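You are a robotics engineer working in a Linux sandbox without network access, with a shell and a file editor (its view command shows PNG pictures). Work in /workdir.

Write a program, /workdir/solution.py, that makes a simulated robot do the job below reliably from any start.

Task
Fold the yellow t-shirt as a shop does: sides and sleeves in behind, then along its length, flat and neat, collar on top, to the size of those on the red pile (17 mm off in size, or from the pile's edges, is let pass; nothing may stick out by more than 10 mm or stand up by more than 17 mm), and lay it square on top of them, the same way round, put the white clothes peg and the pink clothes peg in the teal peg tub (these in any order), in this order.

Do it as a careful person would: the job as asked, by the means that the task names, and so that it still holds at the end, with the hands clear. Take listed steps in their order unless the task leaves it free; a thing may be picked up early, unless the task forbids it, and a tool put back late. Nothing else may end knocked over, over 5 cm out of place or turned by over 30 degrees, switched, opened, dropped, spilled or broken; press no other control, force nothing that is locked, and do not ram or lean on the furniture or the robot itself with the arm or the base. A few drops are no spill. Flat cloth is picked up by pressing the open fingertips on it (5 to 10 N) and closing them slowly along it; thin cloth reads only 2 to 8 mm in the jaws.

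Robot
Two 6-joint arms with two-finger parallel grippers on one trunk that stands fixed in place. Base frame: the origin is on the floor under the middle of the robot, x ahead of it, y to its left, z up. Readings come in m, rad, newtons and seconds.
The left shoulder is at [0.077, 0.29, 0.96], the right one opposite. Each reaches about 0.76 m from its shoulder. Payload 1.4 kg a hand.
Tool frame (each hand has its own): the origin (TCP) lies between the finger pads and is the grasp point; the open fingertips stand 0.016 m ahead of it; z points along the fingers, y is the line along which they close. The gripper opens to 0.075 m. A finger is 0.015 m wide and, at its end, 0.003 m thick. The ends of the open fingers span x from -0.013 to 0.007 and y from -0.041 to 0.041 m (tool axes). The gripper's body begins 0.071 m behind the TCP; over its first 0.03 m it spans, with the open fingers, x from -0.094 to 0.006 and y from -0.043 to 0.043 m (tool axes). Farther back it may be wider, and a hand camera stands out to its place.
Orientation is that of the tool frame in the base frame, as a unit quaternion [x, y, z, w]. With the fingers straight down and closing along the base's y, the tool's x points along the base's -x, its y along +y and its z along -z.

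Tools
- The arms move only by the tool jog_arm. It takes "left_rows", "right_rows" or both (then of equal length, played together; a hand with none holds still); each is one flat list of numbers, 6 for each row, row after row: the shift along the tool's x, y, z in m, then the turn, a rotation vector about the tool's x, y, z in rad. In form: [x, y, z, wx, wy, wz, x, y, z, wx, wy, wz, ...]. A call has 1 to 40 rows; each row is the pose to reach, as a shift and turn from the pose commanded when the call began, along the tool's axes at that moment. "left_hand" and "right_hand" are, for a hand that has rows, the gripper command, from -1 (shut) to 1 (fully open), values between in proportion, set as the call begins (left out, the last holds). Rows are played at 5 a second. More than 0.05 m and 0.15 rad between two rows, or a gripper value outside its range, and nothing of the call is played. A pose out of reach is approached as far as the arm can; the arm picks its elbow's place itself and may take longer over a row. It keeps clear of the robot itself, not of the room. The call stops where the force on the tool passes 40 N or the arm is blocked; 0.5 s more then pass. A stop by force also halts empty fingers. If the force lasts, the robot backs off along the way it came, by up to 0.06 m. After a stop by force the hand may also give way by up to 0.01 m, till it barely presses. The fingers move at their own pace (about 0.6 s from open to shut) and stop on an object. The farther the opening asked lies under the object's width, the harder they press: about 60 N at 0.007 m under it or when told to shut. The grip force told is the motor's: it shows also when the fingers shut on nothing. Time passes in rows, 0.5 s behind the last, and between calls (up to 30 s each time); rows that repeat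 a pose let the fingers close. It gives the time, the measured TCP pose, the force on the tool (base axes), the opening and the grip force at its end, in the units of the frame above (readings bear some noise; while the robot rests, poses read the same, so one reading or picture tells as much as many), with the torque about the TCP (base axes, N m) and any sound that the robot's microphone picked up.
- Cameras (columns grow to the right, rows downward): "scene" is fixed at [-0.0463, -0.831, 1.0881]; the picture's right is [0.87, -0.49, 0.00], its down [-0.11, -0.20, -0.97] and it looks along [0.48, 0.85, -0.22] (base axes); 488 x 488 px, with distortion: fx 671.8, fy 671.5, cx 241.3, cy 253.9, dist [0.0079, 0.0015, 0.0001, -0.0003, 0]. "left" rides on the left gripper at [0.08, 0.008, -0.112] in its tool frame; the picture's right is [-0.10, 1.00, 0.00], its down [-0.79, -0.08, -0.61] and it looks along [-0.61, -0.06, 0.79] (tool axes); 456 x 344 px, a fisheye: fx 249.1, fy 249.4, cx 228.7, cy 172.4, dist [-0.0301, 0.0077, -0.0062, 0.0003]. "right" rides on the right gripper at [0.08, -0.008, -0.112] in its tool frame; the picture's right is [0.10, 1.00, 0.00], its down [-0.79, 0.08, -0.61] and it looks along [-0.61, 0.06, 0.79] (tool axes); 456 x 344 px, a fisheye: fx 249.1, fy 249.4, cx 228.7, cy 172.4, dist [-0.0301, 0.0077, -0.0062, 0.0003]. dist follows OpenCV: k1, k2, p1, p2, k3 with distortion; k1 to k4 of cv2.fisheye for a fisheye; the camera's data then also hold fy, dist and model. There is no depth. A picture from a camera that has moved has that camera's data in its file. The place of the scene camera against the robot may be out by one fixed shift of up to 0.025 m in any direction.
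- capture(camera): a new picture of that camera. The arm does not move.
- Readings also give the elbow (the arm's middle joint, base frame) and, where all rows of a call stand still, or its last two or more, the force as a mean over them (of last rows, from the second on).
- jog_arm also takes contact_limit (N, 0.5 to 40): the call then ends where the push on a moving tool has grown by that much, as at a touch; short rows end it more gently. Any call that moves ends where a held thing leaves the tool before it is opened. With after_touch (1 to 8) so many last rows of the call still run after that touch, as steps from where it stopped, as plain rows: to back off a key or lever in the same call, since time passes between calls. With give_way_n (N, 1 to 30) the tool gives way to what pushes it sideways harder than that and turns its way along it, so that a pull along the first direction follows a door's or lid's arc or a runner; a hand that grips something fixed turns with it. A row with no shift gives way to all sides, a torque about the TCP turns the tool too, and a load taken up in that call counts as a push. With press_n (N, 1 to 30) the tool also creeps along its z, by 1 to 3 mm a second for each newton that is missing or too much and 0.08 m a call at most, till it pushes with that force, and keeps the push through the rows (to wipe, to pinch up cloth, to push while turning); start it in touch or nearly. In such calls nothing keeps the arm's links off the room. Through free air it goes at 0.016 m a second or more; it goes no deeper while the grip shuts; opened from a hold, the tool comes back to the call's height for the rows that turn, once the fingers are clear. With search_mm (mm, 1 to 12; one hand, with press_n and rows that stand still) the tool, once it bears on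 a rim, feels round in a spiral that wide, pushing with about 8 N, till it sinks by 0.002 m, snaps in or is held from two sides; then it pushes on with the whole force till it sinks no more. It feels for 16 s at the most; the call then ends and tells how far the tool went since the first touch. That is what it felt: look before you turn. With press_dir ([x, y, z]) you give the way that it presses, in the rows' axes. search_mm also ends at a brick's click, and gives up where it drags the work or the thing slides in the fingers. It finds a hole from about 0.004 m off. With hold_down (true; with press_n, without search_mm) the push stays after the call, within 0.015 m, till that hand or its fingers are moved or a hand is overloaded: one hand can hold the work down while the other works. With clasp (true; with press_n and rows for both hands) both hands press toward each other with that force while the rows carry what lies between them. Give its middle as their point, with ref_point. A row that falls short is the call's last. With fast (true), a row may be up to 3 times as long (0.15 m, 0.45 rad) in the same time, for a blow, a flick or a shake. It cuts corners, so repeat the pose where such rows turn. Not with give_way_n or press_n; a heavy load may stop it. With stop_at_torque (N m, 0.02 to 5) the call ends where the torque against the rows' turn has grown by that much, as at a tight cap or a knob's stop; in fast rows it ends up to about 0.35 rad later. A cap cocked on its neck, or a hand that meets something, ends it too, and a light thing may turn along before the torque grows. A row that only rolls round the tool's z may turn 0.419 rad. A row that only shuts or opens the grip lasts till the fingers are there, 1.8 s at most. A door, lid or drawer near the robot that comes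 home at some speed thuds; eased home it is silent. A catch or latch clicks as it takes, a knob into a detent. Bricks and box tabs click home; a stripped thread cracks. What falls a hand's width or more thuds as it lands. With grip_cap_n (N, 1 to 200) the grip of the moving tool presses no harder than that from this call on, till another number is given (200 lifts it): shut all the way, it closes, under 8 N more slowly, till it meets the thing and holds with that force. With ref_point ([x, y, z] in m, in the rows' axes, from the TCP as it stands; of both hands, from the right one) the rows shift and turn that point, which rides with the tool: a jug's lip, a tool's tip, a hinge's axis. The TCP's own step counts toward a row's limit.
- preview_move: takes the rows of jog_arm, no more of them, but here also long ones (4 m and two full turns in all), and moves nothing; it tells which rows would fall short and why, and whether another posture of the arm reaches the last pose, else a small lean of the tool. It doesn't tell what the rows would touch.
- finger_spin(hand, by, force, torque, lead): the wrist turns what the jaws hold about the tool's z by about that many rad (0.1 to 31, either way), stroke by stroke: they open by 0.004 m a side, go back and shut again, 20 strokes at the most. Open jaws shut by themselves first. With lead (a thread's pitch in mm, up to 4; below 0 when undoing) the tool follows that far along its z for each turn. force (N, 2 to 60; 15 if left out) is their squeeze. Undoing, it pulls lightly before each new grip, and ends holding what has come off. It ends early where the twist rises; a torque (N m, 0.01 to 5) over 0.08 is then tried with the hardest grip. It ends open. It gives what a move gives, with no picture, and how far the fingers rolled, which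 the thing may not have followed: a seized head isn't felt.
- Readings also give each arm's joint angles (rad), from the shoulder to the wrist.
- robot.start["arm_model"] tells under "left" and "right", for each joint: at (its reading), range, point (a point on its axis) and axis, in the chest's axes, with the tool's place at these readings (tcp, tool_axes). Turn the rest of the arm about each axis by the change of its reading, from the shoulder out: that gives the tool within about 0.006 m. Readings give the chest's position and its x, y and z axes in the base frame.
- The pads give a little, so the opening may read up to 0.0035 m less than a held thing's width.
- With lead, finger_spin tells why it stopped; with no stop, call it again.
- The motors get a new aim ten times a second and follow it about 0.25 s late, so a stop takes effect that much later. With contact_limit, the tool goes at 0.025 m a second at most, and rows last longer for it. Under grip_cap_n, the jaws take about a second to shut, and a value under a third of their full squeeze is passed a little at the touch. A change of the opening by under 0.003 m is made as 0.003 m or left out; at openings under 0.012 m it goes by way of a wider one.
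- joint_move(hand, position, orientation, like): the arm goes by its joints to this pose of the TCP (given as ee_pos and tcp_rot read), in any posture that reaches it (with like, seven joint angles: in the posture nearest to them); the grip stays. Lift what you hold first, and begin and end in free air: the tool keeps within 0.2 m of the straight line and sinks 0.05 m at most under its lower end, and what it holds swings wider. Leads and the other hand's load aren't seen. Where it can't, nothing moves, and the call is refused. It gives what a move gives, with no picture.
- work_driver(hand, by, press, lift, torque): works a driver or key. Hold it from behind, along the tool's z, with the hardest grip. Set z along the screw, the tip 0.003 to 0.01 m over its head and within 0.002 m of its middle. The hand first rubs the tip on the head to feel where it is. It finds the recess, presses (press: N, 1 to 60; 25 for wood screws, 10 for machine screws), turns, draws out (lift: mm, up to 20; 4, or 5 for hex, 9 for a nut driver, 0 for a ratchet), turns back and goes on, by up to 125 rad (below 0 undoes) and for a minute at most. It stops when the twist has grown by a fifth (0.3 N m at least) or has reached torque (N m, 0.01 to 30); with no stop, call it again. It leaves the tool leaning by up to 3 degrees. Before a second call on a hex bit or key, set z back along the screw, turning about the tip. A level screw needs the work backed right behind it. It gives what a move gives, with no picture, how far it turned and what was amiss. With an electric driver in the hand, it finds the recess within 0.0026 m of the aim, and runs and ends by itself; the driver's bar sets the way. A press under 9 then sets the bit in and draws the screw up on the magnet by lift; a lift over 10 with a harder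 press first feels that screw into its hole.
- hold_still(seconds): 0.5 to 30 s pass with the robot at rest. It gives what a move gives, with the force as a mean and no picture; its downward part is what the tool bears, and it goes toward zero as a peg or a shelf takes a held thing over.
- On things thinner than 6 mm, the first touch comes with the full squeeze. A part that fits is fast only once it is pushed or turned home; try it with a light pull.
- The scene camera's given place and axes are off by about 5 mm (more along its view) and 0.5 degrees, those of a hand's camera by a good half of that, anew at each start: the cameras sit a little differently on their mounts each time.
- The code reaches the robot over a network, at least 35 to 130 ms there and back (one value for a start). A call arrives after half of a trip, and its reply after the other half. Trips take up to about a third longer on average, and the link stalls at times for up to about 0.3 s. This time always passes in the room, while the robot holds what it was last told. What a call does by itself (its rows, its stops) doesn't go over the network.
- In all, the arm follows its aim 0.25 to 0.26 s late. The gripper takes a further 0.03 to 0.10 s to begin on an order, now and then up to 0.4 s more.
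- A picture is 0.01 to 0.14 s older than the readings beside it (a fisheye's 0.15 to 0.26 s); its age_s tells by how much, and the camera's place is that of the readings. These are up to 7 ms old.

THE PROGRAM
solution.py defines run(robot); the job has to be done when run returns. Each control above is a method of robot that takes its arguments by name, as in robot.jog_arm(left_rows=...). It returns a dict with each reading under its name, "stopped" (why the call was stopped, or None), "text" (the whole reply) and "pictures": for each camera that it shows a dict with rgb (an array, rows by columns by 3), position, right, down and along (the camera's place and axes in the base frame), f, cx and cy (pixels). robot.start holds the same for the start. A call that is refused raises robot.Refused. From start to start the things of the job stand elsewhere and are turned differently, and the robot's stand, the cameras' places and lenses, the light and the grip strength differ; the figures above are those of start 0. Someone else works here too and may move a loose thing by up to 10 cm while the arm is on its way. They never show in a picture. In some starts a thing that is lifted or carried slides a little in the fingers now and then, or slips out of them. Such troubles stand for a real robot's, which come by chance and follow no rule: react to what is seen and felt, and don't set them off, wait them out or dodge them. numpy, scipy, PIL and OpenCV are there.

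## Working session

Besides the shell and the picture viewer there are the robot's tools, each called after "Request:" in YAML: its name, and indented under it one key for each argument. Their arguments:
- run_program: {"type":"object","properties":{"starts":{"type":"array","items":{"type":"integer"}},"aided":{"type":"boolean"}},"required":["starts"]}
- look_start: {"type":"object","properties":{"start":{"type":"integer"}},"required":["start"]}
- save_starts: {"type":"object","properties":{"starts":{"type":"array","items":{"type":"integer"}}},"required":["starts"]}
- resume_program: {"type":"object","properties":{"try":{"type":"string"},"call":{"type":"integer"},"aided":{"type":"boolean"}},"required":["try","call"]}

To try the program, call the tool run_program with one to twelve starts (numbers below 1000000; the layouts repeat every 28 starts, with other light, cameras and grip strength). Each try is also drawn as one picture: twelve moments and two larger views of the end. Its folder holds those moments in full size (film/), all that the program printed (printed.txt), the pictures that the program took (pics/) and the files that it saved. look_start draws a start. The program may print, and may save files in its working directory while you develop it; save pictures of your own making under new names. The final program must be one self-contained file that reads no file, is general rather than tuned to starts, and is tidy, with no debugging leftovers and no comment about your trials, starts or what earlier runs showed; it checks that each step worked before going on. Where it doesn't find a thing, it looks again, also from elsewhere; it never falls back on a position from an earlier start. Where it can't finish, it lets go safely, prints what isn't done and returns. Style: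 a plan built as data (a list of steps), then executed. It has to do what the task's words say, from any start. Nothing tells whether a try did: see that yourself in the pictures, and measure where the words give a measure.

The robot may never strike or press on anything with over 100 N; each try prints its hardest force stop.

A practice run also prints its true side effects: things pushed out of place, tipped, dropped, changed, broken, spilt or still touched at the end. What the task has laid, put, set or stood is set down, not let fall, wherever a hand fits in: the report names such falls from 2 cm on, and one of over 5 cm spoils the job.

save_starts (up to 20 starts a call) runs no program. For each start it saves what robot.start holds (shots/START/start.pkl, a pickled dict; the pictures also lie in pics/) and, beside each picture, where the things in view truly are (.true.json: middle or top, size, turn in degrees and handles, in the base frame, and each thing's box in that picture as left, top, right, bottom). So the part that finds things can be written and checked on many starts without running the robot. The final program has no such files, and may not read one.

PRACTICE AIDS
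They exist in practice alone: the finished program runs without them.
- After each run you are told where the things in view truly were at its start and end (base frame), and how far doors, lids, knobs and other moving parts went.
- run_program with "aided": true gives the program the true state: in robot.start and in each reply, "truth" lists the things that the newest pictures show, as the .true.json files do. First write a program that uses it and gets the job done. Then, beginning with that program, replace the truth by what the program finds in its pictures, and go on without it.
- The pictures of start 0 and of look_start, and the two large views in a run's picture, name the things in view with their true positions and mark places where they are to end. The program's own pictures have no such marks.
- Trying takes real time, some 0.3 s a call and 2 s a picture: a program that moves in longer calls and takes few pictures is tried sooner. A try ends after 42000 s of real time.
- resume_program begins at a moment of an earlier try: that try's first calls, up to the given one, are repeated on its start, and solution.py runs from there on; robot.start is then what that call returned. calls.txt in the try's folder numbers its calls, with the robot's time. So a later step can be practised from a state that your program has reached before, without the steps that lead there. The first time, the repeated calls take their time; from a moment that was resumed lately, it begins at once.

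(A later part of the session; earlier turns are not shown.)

```bash
cd /workdir && cat src/f_shapes.py src/g_scene.py src/h_hands.py
```

```text
# ---------------------------------------------------------------- outlines and patterns

class Line:
    """Evenly spaced points along a line, with the normals to its right."""

    def __init__(self, corners, step=0.004):
        corners = np.asarray(corners, float)
        along = np.r_[0, np.cumsum(norm(np.diff(corners, axis=0)))]
        marks = np.linspace(0, along[-1], max(int(along[-1] / step), 1) + 1)
        knots = np.array([np.interp(marks, along, column) for column in corners.T]).T
        self.points, self.normals = (knots[1:] + knots[:-1]) / 2, unit(np.diff(knots, axis=0))[:, ::-1] * [1, -1]

    def __add__(self, other):
        joined = copy.copy(self)
        joined.points, joined.normals = np.r_[self.points, other.points], np.r_[self.normals, other.normals]
        return joined


class Frame:
    """Where a pattern lies on the table, or many such places at once."""

    def __init__(self, origin, turn):
        self.origin, self.turn = np.asarray(origin, float), turn
        self.across, self.up = self.axes = np.array([heading(turn).T, heading(turn + np.pi / 2).T])

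    def __call__(self, *local):
        local = np.squeeze(local)
        return self.origin + local[..., :1] * self.across + local[..., 1:] * self.up

    def __getitem__(self, index):
        return Frame(self.origin[index], self.turn[index])

    def local(self, places):
        return (places - self.origin) @ self.axes.T


class Outline:
    """The rim of the largest patch of a mask."""

    def __init__(self, mask, grid):
        contours = cv2.findContours(mask.astype(np.uint8), cv2.RETR_EXTERNAL, cv2.CHAIN_APPROX_NONE)[0]
        contour = max(contours, key=cv2.contourArea)
        self.grid, self.area = grid, cv2.contourArea(contour) * grid.cell**2
        self.mask = cv2.drawContours(np.zeros(mask.shape, np.uint8), [contour], 0, 1, -1)
        rim = ndimage.gaussian_filter1d(grid.places(contour[:, 0]), 0.002 / grid.cell, axis=0, mode="wrap")
        line = Line(np.r_[rim, rim[:1]], 0.002)
        self.normals = unit(ndimage.gaussian_filter1d(line.normals, 1.5, axis=0, mode="wrap"))
        self.points = line.points + self.normals * grid.cell / 2
        self.centre = centroid(self.points)
        self.tree = cKDTree(np.c_[self.points, 0.008 * self.normals])

    def misses(self, pattern, frame):
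        """For each point of the placed pattern, how far off the rim is in place and direction, and its index."""
        return self.tree.query(np.c_[frame(pattern.points), 0.008 * pattern.normals @ frame.axes])

    def agreement(self, pattern, frame, tolerance=0.005):
        return np.exp(-0.5 * (self.misses(pattern, frame)[0] / tolerance)**2).mean()

    def refine(self, pattern, frame, reach=0.015):
        for scale in np.geomspace(reach, 0.004, 8):
            misses, nearest = self.misses(pattern, frame)
            points, normals = frame(pattern.points), pattern.normals @ frame.axes
            pivot = points.mean(0)
            rows = np.c_[normals, (left_of((points - pivot).T).T * normals).sum(1)]
            weighted = rows.T / (1 + (misses / scale)**2)**2
            step = np.linalg.solve(weighted @ rows + np.diag([0.3, 0.3, 0.003]),
                                   weighted @ ((self.points[nearest] - points) * normals).sum(1))
            frame = Frame(pivot + step[:2] + rot_z(step[2])[:2, :2] @ (frame.origin - pivot), frame.turn + step[2])
        return frame

    def find(self, pattern, count=8):
        """The frames in which the pattern fits best, best first."""
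        points, normals, peaks = self.points[::2], self.normals[::2], []
        pivot = pattern.points.mean(0)
        for turn in np.arange(0, 2 * np.pi, 0.1):
            frame = Frame((0, 0), turn)
            i, j = np.nonzero(normals @ (pattern.normals @ frame.axes).T > 0.95)
            votes, xs, ys = np.histogram2d(*(points[i] - frame(pattern.points - pivot)[j] - self.centre).T,
                                           np.arange(-0.4, 0.4, 0.008))
            votes = cv2.GaussianBlur(votes, (0, 0), 1)
            x, y = np.unravel_index(votes.argmax(), votes.shape)
            peaks.append((votes.max(), Frame(self.centre + [xs[x] + 0.004, ys[y] + 0.004] - frame(pivot), turn)))
        frames = [self.refine(pattern, frame) for _, frame in sorted(peaks, key=lambda peak: -peak[0])[:count]]
        return sorted(frames, key=lambda frame: -self.agreement(pattern, frame))


def mirrored(corners):
    return [(-x, y) for x, y in corners[::-1]]


def both_sides(corners):
    return {1: Line(corners), -1: Line(mirrored(corners))}


# The flat shirt: x runs across it and y up from the middle of its hem.
HALF_BODY, ARMPIT, NECK_PEAK = 0.159, 0.258, (0.051, 0.437)
SHOULDER_END, CUFF = (0.137, 0.394), [(0.195, 0.240), (0.240, 0.311)]
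HALF_COLLAR = [(0.075, 0.421), (0.060, 0.427), NECK_PEAK, (0.036, 0.429), (0.02, 0.425), (0.0, 0.423)]
COLLAR = Line(HALF_COLLAR + mirrored(HALF_COLLAR))
SLOPES = both_sides([SHOULDER_END, HALF_COLLAR[0]])
SLEEVES = both_sides([(HALF_BODY, ARMPIT), *CUFF, (0.21, 0.343), (0.173, 0.373), SHOULDER_END])
SIDES = both_sides([(HALF_BODY, 0.0), (HALF_BODY, ARMPIT - 0.02)])
HEMS = both_sides([(0.0, 0.0), (HALF_BODY, 0.0)])
YOKE = COLLAR + SLOPES[1] + SLOPES[-1]
BODY = YOKE + SIDES[1] + SIDES[-1] + HEMS[1] + HEMS[-1]


class Packet:
    """The rectangle that a folded shirt fills, from its outline and roughly its turn."""

    def __init__(self, outline, turn):
        for _ in range(4):
            askew = wrap(angle_of(outline.normals.T) - turn, np.pi / 2)
            straight = (abs(askew) < 0.25) & (Frame(outline.centre, turn).local(outline.points)[:, 1] < 0.07)
            turn += askew[straight].sum() / (straight.sum() + 1)
        frame = Frame(outline.centre, turn)
        x, y = frame.local(outline.points).T
        left, right = (np.median(x[(abs(y) < 0.06) & (side * x > 0)]) for side in (-1, 1))
        fold, top = np.median(y[(abs(x) < 0.05) & (y < 0)]), (y[x < 0].max() + y[x > 0].max()) / 2
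        self.frame = Frame(frame((left + right) / 2, (fold + top) / 2), turn)
        self.size = np.array([right - left, top - fold])


# ---------------------------------------------------------------- the things on the table

PEGS = ("white peg", "pink peg")
SIZES = {"white peg": (0.07, 0.021, 0.016), "pink peg": (0.07, 0.021, 0.016), "tub": (0.11, 0.075, 0.04)}
FOLDED, PILE_HEIGHT = np.array([0.189, 0.229]), 0.042


def long_axis(outline):
    m = cv2.moments(np.float32(outline) * 1000)
    return np.arctan2(2 * m["mu11"], m["mu20"] - m["mu02"]) / 2


def shared_outline(views, grid, height, colour):
    """The outline, at this height, of what has the colour in every view that sees it."""
    mask, seen = True, False
    for view in views:
        image, quality = rectify(view, grid, height)
        mask, seen = mask & (colour(Colours(image)) | (quality <= 0)), seen | (quality > 0)
    mask = ndimage.binary_opening(mask & seen, iterations=2)
    if mask.sum() * grid.cell**2 < 0.002:
        raise Trouble("a thing is not where it was seen before")
    return Outline(mask, grid)


class Scene:
    """Where the things lie, and where the table is free."""

    def __init__(self, rig):
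        self.rig, self.survey = rig, Survey(rig)
        self.things = {}
        self.pile = self.heap = None

    def explore(self):
        self.survey.run()
        self.map_table()
        self.find_pile()
        for name in SIZES:
            self.locate(name)

    def map_table(self):
        """Finds the shirt, and beyond it where the table's other things begin."""
        grid = Grid((0.45, 0.25), 0.75, 0.01)
        places = grid.all_places()[self.survey.margin(grid.all_places()) > 0.03]
        counts = np.zeros((len(places), 3))
        for view in self.survey.views:
            colours = Colours(view.image())
            masks = np.dstack([view.clear(), colours.table, colours.shirt]) & view.clear()[..., None]
            at = np.clip(view.pixels(on_plane(places, 0.0)), 0, [455, 343]).astype(int)
            counts += masks[at[:, 1], at[:, 0]]
        seen, bare, yellow = counts.T
        shirt = (yellow > 0.5 * seen) & (yellow > 3)
        if not shirt.any():
            raise Trouble("the yellow shirt is not in sight")
        self.heap = np.median(places[shirt], axis=0)
        table = Frame(self.heap, self.survey.table[0])
        along = table.local(places)[:, 1]
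        taken = np.sort(np.r_[along[(bare < 0.3 * seen) & (along > 0.3) & (places[:, 0] > 0.22)], [0.7] * 9])
        self.things["others"] = Block(table(0.0, taken[8] + 0.49), table.turn, (1.0, 0.5), TABLE + 0.3)

    def find_pile(self):
        place = self.survey.places["pile"]
        for arm in self.rig.by_distance(place):
            views = self.rig.look_round(arm, disc(place, 0.17), 3)
            outline = shared_outline(views, Grid(place, 0.2, 0.001), 0.025, lambda colours: colours.things["pile"])
            collar = outline.find(COLLAR)[0]
            if outline.agreement(COLLAR, collar, 0.003) > 0.75:
                self.pile = Frame(Packet(outline, collar.turn).frame.origin, collar.turn)
                self.things["pile"] = Block(self.pile.origin, collar.turn, FOLDED / 2, TABLE + PILE_HEIGHT)
                return
        raise Trouble("the collar of the red pile is not to be seen")

    def sightings(self, name, place):
        for radius in (0.07, 0.3):
            for arm in self.rig.by_distance(place):
                for view in self.rig.look_round(arm, disc(place, radius), 3):
                    outline = find_landmarks(view, Colours(view.image()), 0.6).get(name)
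                    if outline is not None and self.survey.margin(centroid(outline)) > -0.01:
                        yield outline

    def locate(self, name):
        """Looks for a peg or the tub, first where it last was, till it is seen from close by."""
        for _ in range(4):
            last = self.survey.places[name]
            outline = next(self.sightings(name, last), None)
            if outline is None:
                break
            place = self.survey.places[name] = centroid(outline)
            if norm(place - last) < 0.03:
                size = np.array(SIZES[name])
                self.things[name] = Block(place, long_axis(outline), size[:2] / 2, TABLE + size[2])
                return self.things[name]
        raise Trouble(f"the {name} is not to be seen")

    def blocks(self, *but):
        return [block for name, block in self.things.items() if name not in but]

    def room(self, places, *but):
        """How far these places are from the table's edges, the robot and the things."""
        return np.min([self.survey.margin(places)] + [block.gap(places) for block in self.blocks(*but) + TRUNK[:1]], 0)

    def spots(self, step, turns):
        """Frames all over the table."""
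        places = Grid((0.45, 0.1), 0.65, step).all_places().reshape(-1, 2)
        places = places[(self.survey.margin(places) > 0) & (self.things["others"].gap(places) > 0)]
        return Frame(np.repeat(places, len(turns), 0), np.tile(turns, len(places)))


# ---------------------------------------------------------------- taking hold and letting go

HOLDS_CLOTH = 0.0008


def worry(margin, scale=0.02):
    """A cost that is 1 with no margin left and fades as the margin grows."""
    return np.logaddexp(0, -margin / scale)**2 / np.log(2)**2


def ways_through(stations, step, tilt=0.8):
    """Ways through stations (x, y, height, closing, twist, lean); all hands pass their n-th station together."""
    stations = {arm: np.array(rows, float) for arm, rows in stations.items()}
    lengths = np.max([norm(np.diff(rows * [1, 1, 1, 0.06, 0, 0.08], axis=0)) for rows in stations.values()], 0)
    along = np.r_[0, np.cumsum((lengths + 1e-6) / step)]
    marks = np.linspace(0, along[-1], int(np.ceil(along[-1])) + 1)
    ways = {}
    for arm, rows in stations.items():
        x, y, height, closing, twist, lean = (np.interp(marks, along, column) for column in rows.T)
        ways[arm] = Way(np.c_[x, y, TABLE + height], closing, twist, lean, tilt)
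    return ways


class Hands:
    """Pinches, carries and lets go."""

    def __init__(self, rig, scene):
        self.rig, self.scene = rig, scene

    def plan(self, options, *but):
        """The course for the first of these sets of ways that the arms can follow, or None."""
        for ways in options:
            course = Course(ways, self.scene.blocks(*but), True)
            if course.sound:
                return course
        return None

    def pinch(self, course, opening, force, least):
        """Sets the open fingertips down, presses and shuts them; True if each hand then holds `least` or more."""
        rig, arms = self.rig, course.arms
        rig.rest(*(arm for arm in rig.arms if arm not in arms))
        descent = np.r_[TRANSIT_ROWS + 1:PINCH_ROW + 1, PINCH_ROW, PINCH_ROW]
        pushes = force * np.r_[np.zeros(len(descent) - 2), 0.4, 1.0]
        if (rig.play(course.part(np.r_[:TRANSIT_ROWS + 1]), dict.fromkeys(arms, opening))
                and rig.play(course.part(descent), push=pushes)
                and rig.play(course.part([PINCH_ROW] * 3), dict.fromkeys(arms, 0.0), force)
                and min(arm.width for arm in arms) >= least):
            return True
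        self.let_go(arms, opening)
        return False

    def follow(self, course):
        """Goes on from the pinch to the course's end; True if all hands still hold there."""
        row = PINCH_ROW
        for _ in range(3):
            arrived = self.rig.play(course.part(np.r_[min(row + 1, course.length - 1):course.length]))
            if min(arm.width for arm in course.arms) < HOLDS_CLOTH:
                break
            if arrived:
                return True
            row += sum(norm(track[row:] - arm.read) for arm, track in course.tracks.items()).argmin()
        return False

    def go(self, ways, jaws=None):
        return self.rig.play(Course(ways, self.scene.blocks(*PEGS), False).tracks, jaws)

    def let_go(self, arms, opening):
        """Opens the fingers and draws them back along themselves and up."""
        ways = {}
        for arm in arms:
            p, tool = arm.aimed_pose()
            back, rise = [0, 0, 0.006, 0.02, 0.04, 0.05], [0, 0, 0, 0.002, 0.015, 0.06]
            ways[arm] = Way(p - np.outer(back, tool[:, 2]) + np.outer(rise, UP), angle_of(tool[:, 1]), 0.2,
                            np.arcsin(tool[2, 1]))
        self.go(ways, dict.fromkeys(arms, opening))
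        for arm in arms:
            if not arm.in_step:
                self.rig.recover(arm)
```

```bash
cd /workdir && cat src/k_pegs.py src/d_survey.py
```

```text
# ---------------------------------------------------------------- the pegs

class Pegs:
    """Moves the clothes pegs out of the shirt's way, and later into their tub."""

    def __init__(self, rig, scene, hands):
        self.rig, self.scene, self.hands = rig, scene, hands

    def ways(self, arm, peg, place, turn, height):
        closing = peg.turn + np.pi / 2
        swing = arm.bearing(place) - arm.bearing(peg.centre)
        final = closing + swing + wrap(turn - peg.turn - swing, np.pi)
        between = np.linspace(peg.centre, place, 12)
        clear = min(self.scene.things[name].gap(between).min() for name in ("pile", "tub")) > 0.045
        travel = 0.03 if clear else 0.065
        return ways_through({arm: [(*peg.centre, 0.0, closing, 0.06, 0), (*peg.centre, travel, closing, 0.3, 0),
                                   (*place, travel, final, 0.15, 0), (*place, height, final, 0.1, 0)]},
                            np.array([0.02, 0.035, 0.013]), 0.4)

    def shift(self, name, options):
        """Takes the peg along the first of the ways that can be followed; True if it was set down at its end."""
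        course = self.hands.plan(options, name)
        if course is None:
            raise Trouble(f"the {name} is out of reach")
        if not self.hands.pinch(course, 0.045, 0.0, 0.006):
            return False
        arrived = self.hands.follow(course)
        arm = course.arms[0]
        self.scene.survey.places[name] = arm.pose()[0][:2]
        self.hands.let_go([arm], max(arm.width, 0.014) + 0.012)
        return arrived

    def parking(self, name, peg):
        """Ways to the free spots that are farthest from the shirt's side of the table."""
        scene = self.scene
        spots = scene.spots(0.01, np.arange(0, np.pi, 0.2))
        along = spots.origin @ left_of(heading(scene.survey.table[0]))
        cost = 12 * along + sum(worry(scene.room(spots(x, y), name) - 0.008, 0.008)
                                for x, y in ((-0.04, 0), (0.04, 0), (0, -0.035), (0, 0.035)))
        cost += worry(scene.survey.margin(spots.origin) - 0.04, 0.008)
        for arm in sorted(self.rig.arms, key=lambda arm: arm.distance(scene.things["tub"].centre)):
            costs = cost + worry(arm.spare_pinch(spots.origin, spots.turn + np.pi / 2, 0.0) - 0.01, 0.01)
            for _ in range(4):
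                spot = spots[costs.argmin()]
                costs[(norm(spots.origin - spot.origin) < 0.03) & (abs(spots.turn - spot.turn) < 0.7)] = np.inf
                yield self.ways(arm, peg, spot.origin, spot.turn, 0.002)

    def clear_away(self, name):
        """Lays the peg down beside the pile or the tub."""
        for _ in range(4):
            moved = self.shift(name, self.parking(name, self.scene.locate(name)))
            self.scene.locate(name)
            if moved:
                return
        raise Trouble(f"the {name} could not be moved aside")

    def into_tub(self, name, peg, tub):
        """Ways into the peg's half of the tub, the deepest first."""
        inside = Frame(tub.centre, wrap(tub.turn - self.scene.tub_turn, np.pi) + self.scene.tub_turn)
        half = inside(0.0, 0.011 if name == PEGS[0] else -0.011)
        for height in (0.01, 0.02, 0.035, 0.05):
            for arm in self.rig.by_distance(tub.centre):
                nearer = inside(np.clip(inside.local(arm.base[:2]), [-0.012, -0.008], [0.012, 0.008]))
                for place in (half, nearer):
                    yield self.ways(arm, peg, place, tub.turn, height)

    def put_in_tub(self, name):
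        for _ in range(5):
            tub, peg = self.scene.locate("tub"), self.scene.locate(name)
            if self.shift(name, self.into_tub(name, peg, tub)):
                del self.scene.things[name]
                return
        raise Trouble(f"the {name} could not be put into the tub")


# ---------------------------------------------------------------- survey and calibration

# name: height of its middle, least and greatest area seen from above, share of table around it, weight
LANDMARKS = {"white peg": (0.0115, 4e-4, 3e-3, 0.7, 1.0), "pink peg": (0.0075, 4e-4, 3e-3, 0.7, 1.0),
             "tub": (0.023, 5e-3, 2.5e-2, 0.4, 0.5), "pile": (0.021, 3e-2, 8e-2, 0.4, 0.3)}


def find_landmarks(view, colours, strictness=1.0):
    """Outlines, on the table, of the things that this view shows whole."""
    clear, found = view.clear(), {}
    for name, (height, least, most, surround, _) in LANDMARKS.items():
        mask = cv2.morphologyEx(colours.things[name].astype(np.uint8), cv2.MORPH_CLOSE, np.ones((5, 5)))
        for contour in cv2.findContours(mask, cv2.RETR_EXTERNAL, cv2.CHAIN_APPROX_NONE)[0]:
            pixels = contour[:, 0]
            if len(pixels) < 25 or not clear[pixels[:, 1], pixels[:, 0]].all():
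                continue
            outline = cv2.convexHull(view.ground(pixels, height).astype(np.float32))[:, 0]
            if not least < cv2.contourArea(outline) < most or norm(outline.mean(0) - [0.5, 0.0]) > 0.7:
                continue
            body = cv2.fillConvexPoly(np.zeros_like(mask), cv2.convexHull(contour), 1)
            ring = cv2.dilate(body, np.ones((13, 13))) > cv2.dilate(body, np.ones((7, 7)))
            if colours.table[ring].mean() > surround * strictness:
                found[name] = outline
    return found


def centroid(outline):
    m = cv2.moments(np.float32(outline) * 1000)
    return np.array([m["m10"], m["m01"]]) / m["m00"] / 1000


def find_table_edge(view, colours):
    """Pixels on the rim of the table."""
    labels, _ = ndimage.label(ndimage.binary_opening(colours.table, iterations=2))
    table = ((np.bincount(labels.ravel()) > 1500)[labels] & (labels > 0)).astype(np.uint8)
    if not table.any():
        return np.zeros((0, 2))
    pixels = np.vstack([c[:, 0] for c in cv2.findContours(table, cv2.RETR_EXTERNAL, cv2.CHAIN_APPROX_NONE)[0]])
    places = view.ground(pixels)
    far = norm(places - view.position[:2])
    hull = cv2.convexHull(places[far < max(1.5, far.min() + 0.1)].astype(np.float32))
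    things = colours.shirt | colours.things["tub"] | colours.things["pile"]
    usable = view.clear() & (cv2.dilate(things.astype(np.uint8), np.ones((11, 11))) == 0)
    kept = np.flatnonzero((far < 0.9) & usable[pixels[:, 1], pixels[:, 0]])[::6]
    pixels = pixels[[i for i in kept if cv2.pointPolygonTest(hull, places[i].tolist(), True) < 0.012]]
    if not len(pixels):
        return np.zeros((0, 2))
    slope = np.stack(np.gradient(cv2.GaussianBlur(table.astype(np.float32), (0, 0), 3))[::-1], -1)
    normals, steps = unit(slope[pixels[:, 1], pixels[:, 0]]), np.arange(-4, 4.1, 0.5)
    across = (pixels[:, None] + normals[:, None] * steps[:, None]).astype(np.float32)
    profile = cv2.remap(colours.smooth, across, None, cv2.INTER_LINEAR, borderMode=cv2.BORDER_REPLICATE)
    change = (np.diff(profile, axis=1)**2).sum(2)**2 + 1e-9
    return pixels + normals * (change @ (steps[1:] - 0.25) / change.sum(1))[:, None]


class Survey:
    """Fits the table's edges, the things on it and both arms' errors to many views at once."""

    def __init__(self, rig):
        self.rig, self.views = rig, []
        self.table = None  # turn, front edge, right edge, back edge, thickness
        self.places = {}

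    def add(self, view):
        colours = Colours(view.image())
        view.rim = view.lens.rays(find_table_edge(view, colours))
        view.marks = {name: unit((above(centroid(outline), LANDMARKS[name][0]) - view.position) @ view.axes)
                      for name, outline in find_landmarks(view, colours).items()}
        self.views.append(view)

    def guess(self):
        for name, (height, *_) in LANDMARKS.items():
            seen = [v.ground(v.lens.pixels(v.marks[name]), height) for v in self.views if name in v.marks]
            if seen:
                self.places[name] = np.median(seen, axis=0)
        rim = np.vstack([v.ground(v.lens.pixels(v.rim)) for v in self.views])
        bins = np.arange(-1.5, 1.5, 0.01)

        def votes(values):
            return ndimage.gaussian_filter1d(np.histogram(values, bins)[0].astype(float), 1.5)

        turn = max(np.arange(-0.5, 1.1, 0.01), key=lambda a: (votes(rim @ heading(a))**2).sum()
                   + (votes(rim @ left_of(heading(a)))**2).sum())
        depth, along = rim @ heading(turn), rim @ left_of(heading(turn))
        middle = np.mean(list(self.places.values()), axis=0) @ heading(turn)
        front, back = bins[votes(depth[depth < middle]).argmax()], bins[votes(depth[depth > middle + 0.3]).argmax()]
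        right = bins[votes(along[(depth > front + 0.08) & (depth < back - 0.08)]).argmax()]
        self.table = np.array([turn, front, right, back, 0.02])

    def misfit(self, view, twist, scene, lines=None):
        """Pixel errors of one view, their weights, and the table edge that each rim pixel lies on."""
        position, axes = view.position + twist[:3], rot_of(twist[3:]) @ view.axes
        inward = np.r_[heading(scene[0]), 0]
        along = np.array([-inward[1], inward[0], 0])
        outward, offsets = np.array([-inward, -along, inward]), scene[1:4] * [-1, -1, 1]
        anchors = outward * offsets[:, None] + UP * (TABLE - scene[4] * (outward @ position > offsets))[:, None]
        errors = view.rim @ axes.T @ unit(np.cross(anchors - position, [along, inward, along])).T
        lines = abs(errors).argmin(1) if lines is None else lines
        errors, weights = [errors[np.arange(len(lines)), lines]], [np.full(len(lines), 0.4)]
        for i, name in enumerate(self.places):
            if name in view.marks:
                point = above(scene[5 + 2 * i:7 + 2 * i], LANDMARKS[name][0])
                errors.append(unit((point - position) @ axes) - view.marks[name])
                weights.append(np.full(3, LANDMARKS[name][4]))
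        return np.concatenate(errors) * view.lens.focal[0], np.concatenate(weights), lines

    @staticmethod
    def sensitivity(view):
        """How the camera's place and turn change with each of its arm's errors."""
        points, axes, tool = skeleton(view.arm.base, view.q)
        joints = np.c_[np.cross(axes, view.position - points), axes]
        return np.vstack([joints, np.c_[tool.T, 0 * tool], np.c_[0 * tool, tool.T],
                          (joints * gravity_load(points, axes, tool)[:, None])[1:5],
                          joints * view.way[:, None], np.eye(6)[:3]]).T

    def adjust(self):
        """Robust Gauss-Newton; gives the median error in pixels."""
        self.guess()
        scene = np.r_[self.table, np.ravel(list(self.places.values()))]
        n, m, arms = len(scene), len(Arm.ERROR_SPREAD), self.rig.arms
        prior = np.r_[np.ones(n), np.tile(Arm.ERROR_SPREAD, 2)**-2.0]
        wobble = np.diag(np.repeat([0.0005, 0.001], 3)**-2.0)
        for scale in (30, 15, 8, 4, 2, 1.5, 1.5):
            hessian, slope = np.diag(prior), prior * np.r_[np.zeros(n), arms[0].error, arms[1].error]
            left_over = []
            for view in self.views:
                errors, weights, lines = self.misfit(view, np.zeros(6), scene)
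                weights = weights / (1 + (errors / scale)**2)
                change = np.array([self.misfit(view, d[:6], scene + d[6:], lines)[0] - errors
                                   for d in 1e-6 * np.eye(6 + n)]).T * 1e6 * weights[:, None]
                own = change[:, :6]
                jacobian = np.c_[change[:, 6:], own @ self.sensitivity(view)]
                reduced = jacobian - own @ np.linalg.solve(own.T @ own + wobble, own.T @ jacobian)
                index = np.r_[:n, n + m * arms.index(view.arm) + np.arange(m)]
                hessian[np.ix_(index, index)] += reduced.T @ jacobian
                slope[index] += reduced.T @ (errors * weights)
                left_over += list(abs(errors))
            step = -np.linalg.solve(hessian, slope)
            scene += step[:n]
            for arm, change in zip(arms, step[n:].reshape(2, m)):
                arm.error += change
            for view in self.views:
                view.place()
        self.table, self.places = scene[:5], dict(zip(self.places, scene[5:].reshape(-1, 2)))
        return np.median(left_over)

    def sweep(self, arm):
        for swing, roll in ((0.5, 0.0), (0.0, 1.0), (-0.3, -1.0), (-0.7, 0.0)):
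            self.add(self.rig.view_from(arm, np.array([swing * arm.sign, 0.1, 1.2, 1.4, 0.0, roll])))
        self.rig.rest(arm)

    def circle(self, arm, count, seed):
        """Views of the things from varied postures."""
        rig = self.rig
        quality = rig.outlook_quality(arm, on_plane(list(self.places.values()), 0.0))
        merit = np.minimum(quality, 0.3).sum(1) + np.random.default_rng(seed).uniform(0, 0.1, len(quality))
        postures = rig.outlooks[arm][0][np.argsort(-merit)[:len(merit) // 3]]
        chosen = [postures[0]]
        while len(chosen) < count:
            gaps = norm((postures[:, None] - chosen) * [1, 1.5, 1.5, 1, 1, 0.5]).min(1)
            chosen.append(postures[gaps.argmax()])
        while chosen:
            self.add(rig.view_from(arm, chosen.pop(int(abs(np.array(chosen) - arm.aim).max(1).argmin()))))
        rig.rest(arm)

    def run(self):
        for arm in self.rig.arms:
            self.rig.get_in_step(arm, arm.rest_joints())
        for arm in self.rig.arms:
            self.sweep(arm)
        if not any(view.marks for view in self.views):
            raise Trouble("nothing of the job is in sight")
        self.guess()
        for seed in range(3):
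            for arm in self.rig.arms:
                self.circle(arm, 16, seed)
            self.fit = self.adjust()
            if self.fit < 0.8 and len(self.places) == len(LANDMARKS):
                return
        raise Trouble("the table and the things on it could not be measured")

    def margin(self, places):
        """How far inside the table's edges these places are."""
        inward = heading(self.table[0])
        depth, along = places @ inward, places @ left_of(inward)
        return np.minimum(np.minimum(depth - self.table[1], self.table[3] - depth), along - self.table[2])
```

```bash
cd /workdir && for f in dev/hooks.py dev/spyon.py dev/off.py dev/xlib.py dev/x18.py dev/build.sh dev/show.sh dev/sheet.py; do echo "## $f"; cat $f; done
```

```text
## dev/hooks.py
import os, time, pickle
START = int(os.getcwd().split('start')[-1].split('_')[0]) if 'start' in os.getcwd() else -1
class Spy:
    def __init__(s, robot):
        s.r = robot; s.start = robot.start; s.Refused = robot.Refused; s.calls = 0
        if 'arm_model' not in s.start or s.start.get('time_s', 1) > 0:
            s.start = robot.hold_still(seconds=.5); s.start['pictures'] = {c: robot.capture(camera=c)['pictures'][c] for c in ('left', 'right')}; s.calls = 3
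        s.last = s.start; s.truth = {}; s.t0 = time.time(); s.f = open('log.txt', 'w'); s.see(robot.start)
    def see(s, r):
        for t in r.get('truth', [])[::-1]:
            if 'centre' in t: s.truth[t['name']] = t
    def log(s, *a):
        print('[%.0f|%.0f|c%d]' % (time.time() - s.t0, s.last['time_s'], s.calls), *[np.round(x, 4 if isinstance(x, float) else 3).tolist() if isinstance(x, (np.ndarray, float)) else x for x in a], file=s.f, flush=True)
    def __getattr__(s, n):
        def f(**k):
            r = getattr(s.r, n)(**k); s.see(r); s.calls += 1
            if 'time_s' in r:
                s.last = r
                extra = [l for l in r['text'].split('\n') if not l.startswith(('left_', 'right_', 'chest', 'time_s', 'stops so')) and 'joints allow' not in l]
                if extra or r['stopped']: s.log('   !!', n, r['stopped'], extra)
            return r
        return f
def save(name, img): cv2.imwrite(name + '.png', np.clip(img[..., ::-1], 0, 255).astype(np.uint8))
## dev/spyon.py
SPY = None
def L(*a): SPY.log(*a)
def watch(cls, name, tell):
    old = getattr(cls, name)
    def new(self, *a, **k):
        r = old(self, *a, **k); tell(self, r, *a, **k); return r
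    setattr(cls, name, new)
def pack(V): return [(v.arm.side, v.rgb, v.position, v.axes, v.shut, v.q, v.way) for v in V]
def mm(arms): return [round(a.width * 1000, 1) for a in arms]
watch(Course, '__init__', lambda s, r, *a: (s.pinch or not s.sound) and L('  course', ''.join(a.side[0] for a in s.arms), s.length, round(s.cost), round(s.fault, 1)))
watch(Hands, 'pinch', lambda s, r, c, *a: L('  pinch', r, mm(c.arms), [((a.pose()[0] - w.places[PINCH_ROW]) * 1000).round().tolist() for a, w in zip(c.arms, c.ways)]))
watch(Hands, 'follow', lambda s, r, c: L('  follow', r, mm(c.arms), [((a.pose()[0] - w.places[-1]) * 1000).round().tolist() for a, w in zip(c.arms, c.ways)]))
watch(Rig, 'recover', lambda s, r, a: L('  RECOVER', a.side))
watch(Scene, 'locate', lambda s, r, n: L('  at', n, r.centre, round(r.turn, 2)))
def keep_scene(sc):
    sv = sc.survey; pickle.dump(dict(errors=[a.error for a in sc.rig.arms], table=sv.table, places=sv.places, heap=sc.heap, pile=(sc.pile.origin, sc.pile.turn), things={k: vars(b) for k, b in sc.things.items()}), open('/workdir/dev/scene/%d.pkl' % START, 'wb'))
def load_scene(sc, n):
    D = pickle.load(open('/workdir/dev/scene/%d.pkl' % n, 'rb')); sc.rig.left.error, sc.rig.right.error = D['errors']; sc.survey.table, sc.survey.places, sc.heap = D['table'], D['places'], D['heap']
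    sc.pile = Frame(*D['pile']); sc.things = {k: Block(**b) for k, b in D['things'].items()}
## dev/off.py
# offline access to the sources and to saved looks
import glob,pickle,os,sys
exec(''.join(open(f).read() for f in sorted(glob.glob('/workdir/src/[a-y]_*.py'))))
def save(name, img): cv2.imwrite('/workdir/pics/'+name + '.png', np.clip(img[..., ::-1], 0, 255).astype(np.uint8))
_S=pickle.load(open('/workdir/shots/0/start.pkl','rb'))
ARMS={s:Arm(s,_S) for s in ('left','right')}
def views_of(look):
    out=[]
    for t in look['views']:
        v=View(ARMS[t[0]],t[1]); v.position,v.axes,v.shut=t[2:5]; out.append(v)
    return out
def looks(run): return pickle.load(open(glob.glob('/workdir/runs/'+run+'*/looks.pkl')[0],'rb'))
def survey_of(n):
    D=pickle.load(open('/workdir/dev/sv/%d.pkl'%n,'rb'))
    for s,e in zip(('left','right'),D['errors']): ARMS[s]=Arm(s,D['start']); ARMS[s].error=e
    return D
def tile(ims,cols):
    ims=list(ims)
    while len(ims)%cols: ims.append(0*ims[0])
    return np.vstack([np.hstack(ims[i:i+cols]) for i in range(0,len(ims),cols)])
class _Robot: start=_S
_RIG=[]
def scene_of(n):
    if not _RIG: _RIG.append(Rig(_Robot))
    sc=Scene(_RIG[0]); D = pickle.load(open('/workdir/dev/scene/%d.pkl' % n, 'rb')); sc.rig.left.error, sc.rig.right.error = D['errors']; sc.survey.table, sc.survey.places, sc.heap = D['table'], D['places'], D['heap']
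    sc.pile = Frame(*D['pile']); sc.things = {k: Block(**b) for k, b in D['things'].items()}
    for a in sc.rig.arms: a.aim=a.rest_joints()
    return sc
def draw_scene(sc,g):
    P=g.all_places(); im=np.zeros(P.shape[:2]+(3,),np.uint8); im[sc.survey.margin(P)>0]=(60,80,110)
    for k,b in list(sc.things.items())+[('t',TRUNK[0])]: im[b.gap(P)<0]={'pile':(190,50,50),'tub':(0,150,130)}.get(k,(130,130,130))
    for a in sc.rig.arms: cv2.circle(im,tuple(g.pixels(a.base).astype(int)),int(.65/g.cell),(0,160,0))
    return im
## dev/xlib.py
def through(stations, step):
    stations = {a: np.array(s, float) for a, s in stations.items()}
    lengths = np.max([norm(np.diff(s * [1, 1, 1, .06, .08][:s.shape[1]], axis=0)) for s in stations.values()], axis=0) + 1e-6
    along = np.r_[0, np.cumsum(lengths / step)]
    marks = np.linspace(0, along[-1], int(np.ceil(along[-1])) + 1)
    return {a: np.array([np.interp(marks, along, c) for c in s.T]).T + np.eye(s.shape[1])[2] * TABLE for a, s in stations.items()}
class X:
    def __init__(s, robot):
        s.spy = Spy(robot); s.L = s.spy.log; s.rig = Rig(s.spy); s.sv = Survey(s.rig); s.n = 0; cal = '/workdir/dev/cal/%d.pkl' % START
        if s.spy.calls and os.path.exists(cal):
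            s.rig.left.error, s.rig.right.error, s.sv.table, s.sv.places, s.sv.fit, T = pickle.load(open(cal, 'rb')); s.spy.truth = {**T, **s.spy.truth}
            for a in s.rig.arms: s.rig.get_in_step(a, a.read.copy())
        else:
            s.sv.run(); T = dict(s.spy.truth); pickle.dump((s.rig.left.error, s.rig.right.error, s.sv.table, s.sv.places, s.sv.fit, T), open(cal, 'wb'))
        s.store = []; s.blocks = list(TRUNK)
        if T:
            A = np.array([T[k]['centre'][:2] for k in ('white clothes peg', 'pink clothes peg', 'teal peg tub')]); B = np.array([s.sv.places[k] for k in ('white peg', 'pink peg', 'tub')])
            s.turn = np.mean([a.error[0] for a in s.rig.arms]); s.shift = (B - A @ rot_z(s.turn)[:2, :2].T).mean(0)
            s.blocks += [Block(s.sv.places['pile'], np.radians(T['folded red t-shirt']['yaw']), (.1, .12), .782), Block(s.sv.places['tub'], 0, (.06, .06), .78)]
    def keys(s):
        t = s.spy.truth['yellow t-shirt']; return np.array(t['own_corners'] + [t['neck'], t['centre']]) @ rot_z(s.turn).T + np.r_[s.shift, -TABLE]
    def look(s, centre=None, half=.27, count=3, arm=None, stereo=False, z=.005):
        rig = s.rig; arm = arm or rig.left; rig.rest(rig.other(arm))
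        c = s.keys()[5, :2] if centre is None else np.array(centre)
        pts = Grid(c, half, half / 7).all_places().reshape(-1, 2); pts = pts[norm(pts - c) < half * 1.15]
        views = rig.look_at(arm, pts, count); g = Grid(c, half + .04, (half + .04) / 250); img, _ = top_view(views, g, z + .042 * (s.blocks[2].gap(c) < 0))
        s.mask = Colours(img).shirt; s.grid = g; s.o = Outline(ndimage.binary_opening(s.mask), g); K = s.keys(); s.n += 1; t = s.spy.truth['yellow t-shirt']
        s.store.append(dict(views=[(v.arm.side, v.rgb, v.position, v.axes, v.shut) for v in views], K=K, c=c)); pickle.dump(s.store, open('looks.pkl', 'wb'))
        for i, k in enumerate(K[:5]):
            u = tuple(g.pixels(k).astype(int)); cv2.circle(img, u, 3, (255, 0, 0), -1); cv2.putText(img, 'hHsSn'[i], u, 0, .6, (255, 0, 0), 1)
        P = g.all_places()[ndimage.binary_opening(s.mask, iterations=2)]; size = sorted(cv2.minAreaRect(np.float32(P * 1000))[1])
        cv2.putText(img, '%d/%d %.2f h%.0f %.0fx%.0f' % (START, s.n, t['lies_open'], 1000 * (t['top_z'] - TABLE), *size), (5, 20), 0, .7, (255, 255, 255), 2)
        if stereo:
            base = .042 * (s.blocks[2].gap(c) < 0); Q = rig.outlook_quality(arm, on_plane(P[::len(P) // 60], 0)); order = list(np.argsort(-np.log(Q + .05).sum(1))); C = rig.outlooks[arm][1]; ch = [order[0]]
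            for _ in range(3): ch.append(next(i for i in order if norm(C[ch] - C[i]).min() > .09))
            V = [rig.view_from(arm, q - arm.joint_error(q)) for q in rig.outlooks[arm][0][ch]]; h, sc = height_map(V + views[:1], g, base, base + .06); h = h - base + .004
            s.store[-1]['stereo'] = [(v.arm.side, v.rgb, v.position, v.axes, v.shut) for v in V]; pickle.dump(s.store, open('looks.pkl', 'wb'))
            im = cv2.applyColorMap(np.clip(h / .05 * 255, 0, 255).astype(np.uint8), cv2.COLORMAP_JET)[..., ::-1] * ((sc > .2) & s.mask)[..., None]; im = np.ascontiguousarray(im)
            im[-12:] = cv2.applyColorMap(np.linspace(0, 255, g.size).astype(np.uint8)[None], cv2.COLORMAP_JET)[..., ::-1]
            cv2.putText(im, str(np.percentile(h[ndimage.binary_erosion(s.mask, iterations=6)] * 1000, [10, 50, 90, 99]).round()), (5, 20), 0, .7, (255, 255, 255), 2); save('look%02d_1' % s.n, im)
        save('look%02d' % s.n, img); s.L('look', s.n, t['lies_open'], t['top_z'], K)
    def take(s, ways, opening=.03, force=7, shift=False, need=0):
        rig = s.rig; rig.rest(*[a for a in rig.arms if a not in ways])
        for _ in range(3):
            c = Course(ways, s.blocks, True); s.L('course', c.cost, c.fault)
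            if rig.play({a: t[:TRANSIT_ROWS + 1] for a, t in c.tracks.items()}, {a: opening for a in ways}): break
        rig.play({a: t[np.r_[TRANSIT_ROWS + 1:PINCH_ROW + 1, PINCH_ROW, PINCH_ROW]] for a, t in c.tracks.items()}, push=np.r_[np.zeros(PINCH_ROW - TRANSIT_ROWS), force * .4, force])
        rig.play({a: t[[PINCH_ROW + shift] * 2] for a, t in c.tracks.items()}, {a: 0 for a in ways}, force); s.L('pinched', [a.width for a in ways], [a.pose()[0].round(3).tolist() for a in ways])
        if need:
            for a in ways: s.n += 1; save('look%02d' % s.n, cv2.resize(rig.snap(a).rgb[40:240, 128:328], (500, 500), interpolation=cv2.INTER_CUBIC))
        if min(a.width for a in ways) < need: s.release(*ways); return False
        rig.play({a: t[PINCH_ROW + 1:] for a, t in c.tracks.items()}); return True
    def film(s, tracks, every=5):
        n = len(next(iter(tracks.values())))
        for i in range(0, n, every):
            s.rig.play({a: t[i:i + every] for a, t in tracks.items()}); s.spy.capture(camera='scene')
    def go(s, ways):
        c = Course(ways, s.blocks, False); s.L('course', c.cost, c.fault); s.rig.play(c.tracks)
    def release(s, *arms, opening=.03):
        s.L('release', [a.width for a in arms], [a.pose()[0].round(3).tolist() for a in arms]); W = {}
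        for a in arms:
            p, T = a.aimed_pose(); W[a] = Way(p + np.outer([0, .005, .02, .04, .05], -T[:, 2]) + np.outer([0, 0, .002, .015, .05], UP), angle_of(T[:, 1]), .2, np.arcsin(T[2, 1]))
        s.rig.play(Course(W, s.blocks, False).tracks, {a: opening for a in arms})
    def ways(s, stations, step, twist=.3):
        return {a: Way(p[:, :3], p[:, 3], twist, p[:, 4] if p.shape[1] > 4 else 0) if p.shape[1] > 3 else Way(p) for a, p in through(stations, step).items()}
def height_map(views, grid, low=0.0, high=0.05):
    places = grid.all_places(); levels = np.arange(low - 0.006, high, 0.002)
    def blur(a, s): return cv2.GaussianBlur(a, (0, 0), s)
    prepared = []
    for view in views:
        light = np.log(view.image()[..., :2].mean(2) + 8)
        detail = blur(light, 0.7) - blur(light, 2.5)
        prepared.append((np.tanh(detail / (2 * np.median(abs(detail)) + 1e-4) / 2), ndimage.binary_erosion(view.clear(), iterations=3).astype(np.float32)))
    scores = []; w = 0.006 / grid.cell
    for level in levels:
        laid = []
        for view, (detail, clear) in zip(views, prepared):
            at = view.pixels(on_plane(places, level)).astype(np.float32)
            laid.append(cv2.remap(detail * clear, at, None, cv2.INTER_LINEAR))
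        power = [blur(a * a, w) + 0.01 for a in laid]
        scores.append(sum(blur(laid[i] * laid[j], w) / np.sqrt(power[i] * power[j]) for i, j in itertools.combinations(range(len(laid)), 2)))
    scores = ndimage.gaussian_filter1d(np.array(scores), 0.7, axis=0)
    return levels[scores.argmax(0)], scores.max(0)
def packet(x):
    K = x.keys(); P = x.o.points; c = x.o.centre; a = angle_of(K[4, :2] - c) - np.pi / 2; N = np.arctan2(*x.o.normals.T[::-1])
    for _ in range(4): d = wrap(N - a, np.pi / 2); a += np.median(d[abs(d) < .3])
    f = Frame(c, a); Q = f.local(P); m = abs(Q[:, 1]) < .06; lo, hi = np.median(Q[m & (Q[:, 0] < 0), 0]), np.median(Q[m & (Q[:, 0] > 0), 0]); y0 = np.median(Q[(abs(Q[:, 0]) < .06) & (Q[:, 1] < 0), 1])
    x.L('packet', hi - lo, Q[:, 1].max() - y0, a); return Frame(f((lo + hi) / 2, y0), a), (hi - lo) / 2
def pile_of(x): return Frame(x.sv.places['pile'], np.radians(x.spy.truth['folded red t-shirt']['yaw']) + x.turn)
## dev/x18.py
def run(robot):
    global SPY
    SPY = Spy(robot); rig = Rig(SPY); sc = Scene(rig); pegs = Pegs(rig, sc, Hands(rig, sc))
    sc.explore(); keep_scene(sc); sc.tub_turn = sc.things['tub'].turn; L('survey', sc.survey.fit, sc.survey.table)
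    def shot(n):
        c = sc.things['tub'].centre; save('look%d' % n, top_view(list(rig.look_round(rig.by_distance(c)[0], disc(c, .07), 1)), Grid(c, .2 if n == 0 else .08, .001 if n == 0 else .0004), .015)[0])
    try:
        for n in sorted(PEGS, key=lambda n: sc.things[n].centre @ left_of(heading(sc.survey.table[0]))): pegs.clear_away(n)
    except Trouble as e: L('TROUBLE', e)
    keep_scene(sc); shot(0)
    for n in PEGS:
        try: pegs.put_in_tub(n)
        except Trouble as e: L('TROUBLE', e)
    shot(1)
## dev/build.sh
#!/bin/bash
# usage: build.sh experiment.py
cd /workdir; cat src/[a-y]_*.py dev/hooks.py "$@" > solution.py; python3 -m py_compile solution.py
## dev/show.sh
#!/bin/bash
# show.sh [cols] [size]: log and looks of the newest run
cd /workdir; R=$(ls -d runs/* | tail -1); date; echo $R; for f in $R/pics/*scene.png; do [ -f $f ] && cp $f $R/look99_$(basename $f); done; grep -v ' look ' $R/log.txt | cut -c1-${3:-130}; tail -n 5 $R/printed.txt; python3 dev/sheet.py "$R/look*.png" ${1:-3} ${2:-500}
## dev/sheet.py
import sys,glob,cv2,numpy as np,re
# sheet.py 'glob' cols size
fs=sorted(sum([glob.glob('/workdir/'+g) for g in sys.argv[1].split(',')],[]),key=lambda f:[int(x) for x in re.findall(r'\d+',f)])
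cols=int(sys.argv[2]);sz=int(sys.argv[3]); ims=[cv2.imread(f) for f in fs]; h=sz*ims[0].shape[0]//ims[0].shape[1]
ims=[cv2.resize(i,(sz,h),interpolation=cv2.INTER_AREA if sz<i.shape[1] else cv2.INTER_CUBIC) for i in ims]
while len(ims)%cols: ims.append(0*ims[0])
cv2.imwrite('/workdir/pics/tmp.png',np.vstack([np.hstack(ims[i:i+cols]) for i in range(0,len(ims),cols)]));print(len(fs))
```

```bash
cd /workdir && for f in dev/x13.py dev/x14.py dev/x15.py dev/x16.py; do echo "## $f"; cat $f; done; ls runs | tr '\n' ' '; ls pics dev dev/scene
```

```text
## dev/x13.py
def roll(p, q, a, rise, end=.02):
    d = angle_of(p - q)
    return [(*(p + (q - p) * t), h, d + a * (1 - 2 * t)) for t, h in ((0, -.003), (.03, .015), (.3, rise), (.7, rise), (1, end))]
def run(robot):
    x = X(robot); rig = x.rig; l, r = rig.arms; C = (.43, .22)
    HALF = COLLAR + SLOPES[-1] + SIDES[-1] + HEMS[-1]
    x.look(C, .24, 3); f = x.o.find(HALF)[0]; x.L('fit', x.o.agreement(HALF, f))
    s = f(-.118, .391); h = f(-.118, .012); w = norm(s - h)
    R = [(*s, -.003, 1.57), (*s, .12, 1.57), (.55, .03, .38, 1.57), (.68, .03, .38, 1.57), (.68, .03, .33, 1.57), (.38, .03, .06, 1.57), (.26, .03, .012, 1.57)]
    L = [(*h, -.003, 1.57), (*h, .12, 1.57)] + [(p[0], p[1] + w, p[2], 1.57) for p in R[2:]]
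    x.take(x.ways({l: L, r: R}, .05, .3), .04); x.release(l, r); C = (.41, .22); x.look(C, .23, 3)
    HALF = HALF + SLEEVES[-1]; f = x.o.find(HALF)[0]; x.L('fit', x.o.agreement(HALF, f))
    P = f.local(x.o.points); T = P[P[:, 0].argmin()] + [.014, .002]; H = P[P.sum(1).argmin()] + [.012, .014]; x.L(T, H)
    m = lambda p: f(-.227 - p[0], p[1])
    x.take(x.ways({l: roll(f(H), m(H), 0, .035), r: roll(f(T), m(T), -.6, .07)}, .02, .2), .038); x.release(l, r); C = (.35, .22); x.look(C, .22, 3, stereo=True)
    P = f.local(x.o.points); mid = P[(P[:, 1] > .34) & (P[:, 1] < .39), 0]; lo, hi = np.median(mid[mid < 0]), np.median(mid[mid > 0]); x.L(lo, hi)
    W = {}
    for a, u, sg in ((l, lo, -1), (r, hi, 1)):
        d = angle_of(f.up); tw = -sg * .7; u -= sg * .014
        W[a] = [(*f(u - sg * i, y), z, d + tw * k) for i, y, z, k in ((0, .4, -.003, 1), (0, .41, .02, 1), (.003, .5, .05, 1), (.003, .47, .075, .6), (.003, .36, .085, -.4), (.003, .2, .07, -1), (.003, .115, .025, -1))]
    x.take(x.ways(W, .025, .25), .042); x.release(l, r); x.look((.35, .23), .17, 2, stereo=True)
    x.L(x.spy.truth['yellow t-shirt'])
## dev/x14.py
def run(robot):
    x = X(robot); rig = x.rig; l, r = rig.arms; C = (.35, .2)
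    x.look(C, .23, 3); K = x.keys(); hem = (K[0, :2] + K[1, :2]) / 2; f = Frame(hem, angle_of(K[4, :2] - hem) - np.pi / 2); f = Frame(f(0, f.local(x.o.points)[:, 1].min() + .002), f.turn)
    P = f.local(x.o.points); mid = P[(P[:, 1] > .34) & (P[:, 1] < .39), 0]; lo, hi = np.median(mid[mid < 0]), np.median(mid[mid > 0]); x.L(lo, hi)
    W = {}
    for a, u, sg in ((l, lo, -1), (r, hi, 1)):
        d = angle_of(f.up); tw = -sg * .7; u -= sg * .014; y0 = P[abs(P[:, 0] - u) < .004, 1].max() - .013; x.L(y0)
        W[a] = [(*f(u - sg * i, y), z, d + tw * k) for i, y, z, k in ((0, y0, -.003, 1), (0, .41, .02, 1), (.003, .50, .055, 1), (.003, .47, .08, .6), (.003, .36, .09, -.4), (.003, .2, .075, -1), (.003, .115, .028, -1))]
    x.take(x.ways(W, .025, .25), .042); x.spy.capture(camera='left'); x.spy.capture(camera='right'); x.spy.capture(camera='scene'); x.release(l, r); x.look((.35, .2), .17, 2, stereo=True)
    x.L(x.spy.truth['yellow t-shirt'])
## dev/x15.py
def run(robot):
    x = X(robot); rig = x.rig; l, r = rig.arms
    x.look(None, .16, 1, z=.022); f, w = packet(x); p = f(w - .012, .1); a = f.turn
    x.take(x.ways({l: [(*p, -.003, a), (*p, .02, a), (*(p + [.05, -.03]), .03, a - .4), (*(p + [.07, -.1]), .03, a - .9), (*(p + [.06, -.17]), .03, a - 1.3), (*(p + [.06, -.19]), .01, a - 1.3)]}, .02, .15), .05); x.release(l, opening=.04)
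    x.look(None, .16, 1, z=.022, stereo=True); f, w = packet(x); pile = pile_of(x); w -= .012
    m0, a0, a1 = f(0, .165), f.turn, pile.turn
    S = [(m0, -.003, a0), (m0, .02, a0), (f(0, .12), .12, a0), (f(0, .06), .2, a0), (f(0, .06), .25, a0), (pile(0, -.13), .25, a1), (pile(0, -.12), .21, a1), (pile(0, -.03), .15, a1), (pile(0, .045), .08, a1), (pile(0, .06), .052, a1)]
    x.take(x.ways({a: [(*Frame(p, t)(u, 0), h, t) for p, h, t in S] for a, u in ((l, -w), (r, w))}, .022, .25), .05); x.spy.capture(camera='scene'); x.release(l, r, opening=.04); x.look(pile.origin, .17, 2, arm=r, stereo=True, z=.015)
    x.L(x.spy.truth['yellow t-shirt'])
## dev/x16.py
def run(robot):
    x = X(robot); rig = x.rig; l, r = rig.arms
    x.look(None, .16, 1, z=.02); f, w = packet(x); a = f.turn + np.pi
    for d in (.012, .018):
        p = f(w - d, .1); q = f(w - d - .012, .1)
        if x.take(x.ways({l: [(*p, -.003, a, 0), (*q, -.003, a, 0), (*q, .015, a, 0), (*(p + [.05, -.03]), .025, a - .4, .3), (*(p + [.07, -.1]), .025, a - .9, .6), (*(p + [.06, -.17]), .025, a - 1.3, .8), (*(p + [.06, -.19]), .012, a - 1.3, .9)]}, .015, .15), .05, need=.0037): break
    else: return
    x.release(l, opening=.02)
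    x.look(None, .16, 1, z=.02, stereo=True); f, w = packet(x); pile = pile_of(x)
    m0, a0, a1 = f(0, .16), f.turn, pile.turn
    for d in (.012, .018):
        S = [(m0, -.003, a0, .0, 0), (m0, -.003, a0, .014, 0), (m0, .02, a0, .018, 0), (f(0, .12), .12, a0, .018, .2), (f(0, .06), .2, a0, .016, .4), (f(0, .06), .25, a0, .016, .4), (pile(0, -.13), .25, a1, .016, .4), (pile(0, -.12), .21, a1, .016, .5), (pile(0, -.04), .15, a1, .016, .7), (pile(0, .035), .08, a1, .016, .9), (pile(0, .048), .055, a1, .016, 1.)]
        if x.take(x.ways({a: [(*Frame(p, t)(u * (w - i - d), 0), h, t + np.pi * (u > 0), k) for p, h, t, i, k in S] for a, u in ((l, -1), (r, 1))}, .018, .2), .05, need=.0037): break
    else: return
    x.spy.capture(camera='scene'); x.release(l, r, opening=.02); x.look(pile.origin, .17, 2, arm=r, stereo=True, z=.015); x.spy.capture(camera='scene')
002_start1 004_start0 005_start0 005_start13 005_start7 005_start9 006_start10 006_start23 006_start3 007_start10 007_start122 007_start150 007_start178 007_start206 007_start234 007_start262 007_start290 007_start318 007_start38 007_start66 007_start94 008_start150 009_start38 010_start38 011_start38 012_start38 013_start38 014_start38 015_start38 016_start0 017_start38 018_start38 019_start38 020_start0 020_start1 021_start38 022_start38 023_start38 024_start38 025_start38 026_start38 027_start11 027_start13 027_start14 027_start15 027_start16 027_start17 027_start18 027_start19 027_start2 027_start22 027_start5 027_start6 028_start0 028_start1 028_start12 028_start20 028_start21 028_start24 028_start25 028_start26 028_start3 028_start4 028_start5 028_start8 dev:
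ba.py
ba2.py
build.sh
cal
cal0.pkl
cal13.pkl
cal7.pkl
cal9.pkl
cam.py
feat.py
hooks.py
kin.py
lay.py
off.py
oldhands.py
scene
sheet.py
show.sh
spyon.py
stiff.py
summ.py
sv
x1.py
x10.py
x11.py
x12.py
x13.py
x14.py
x15.py
x16.py
x17.py
x18.py
x2.py
x3.py
x4.py
x5.py
x6.py
x7.py
x8.py
x9.py
xlib.py

dev/scene:
0.pkl
1.pkl
11.pkl
12.pkl
13.pkl
14.pkl
15.pkl
16.pkl
17.pkl
18.pkl
19.pkl
2.pkl
20.pkl
21.pkl
22.pkl
24.pkl
25.pkl
26.pkl
3.pkl
4.pkl
5.pkl
6.pkl
8.pkl

pics:
all_left_0.png
all_left_12.png
all_left_24.png
all_right_0.png
all_right_12.png
all_right_24.png
all_scene_0.png
all_scene_12.png
all_scene_24.png
layouts.png
tmp.png
```

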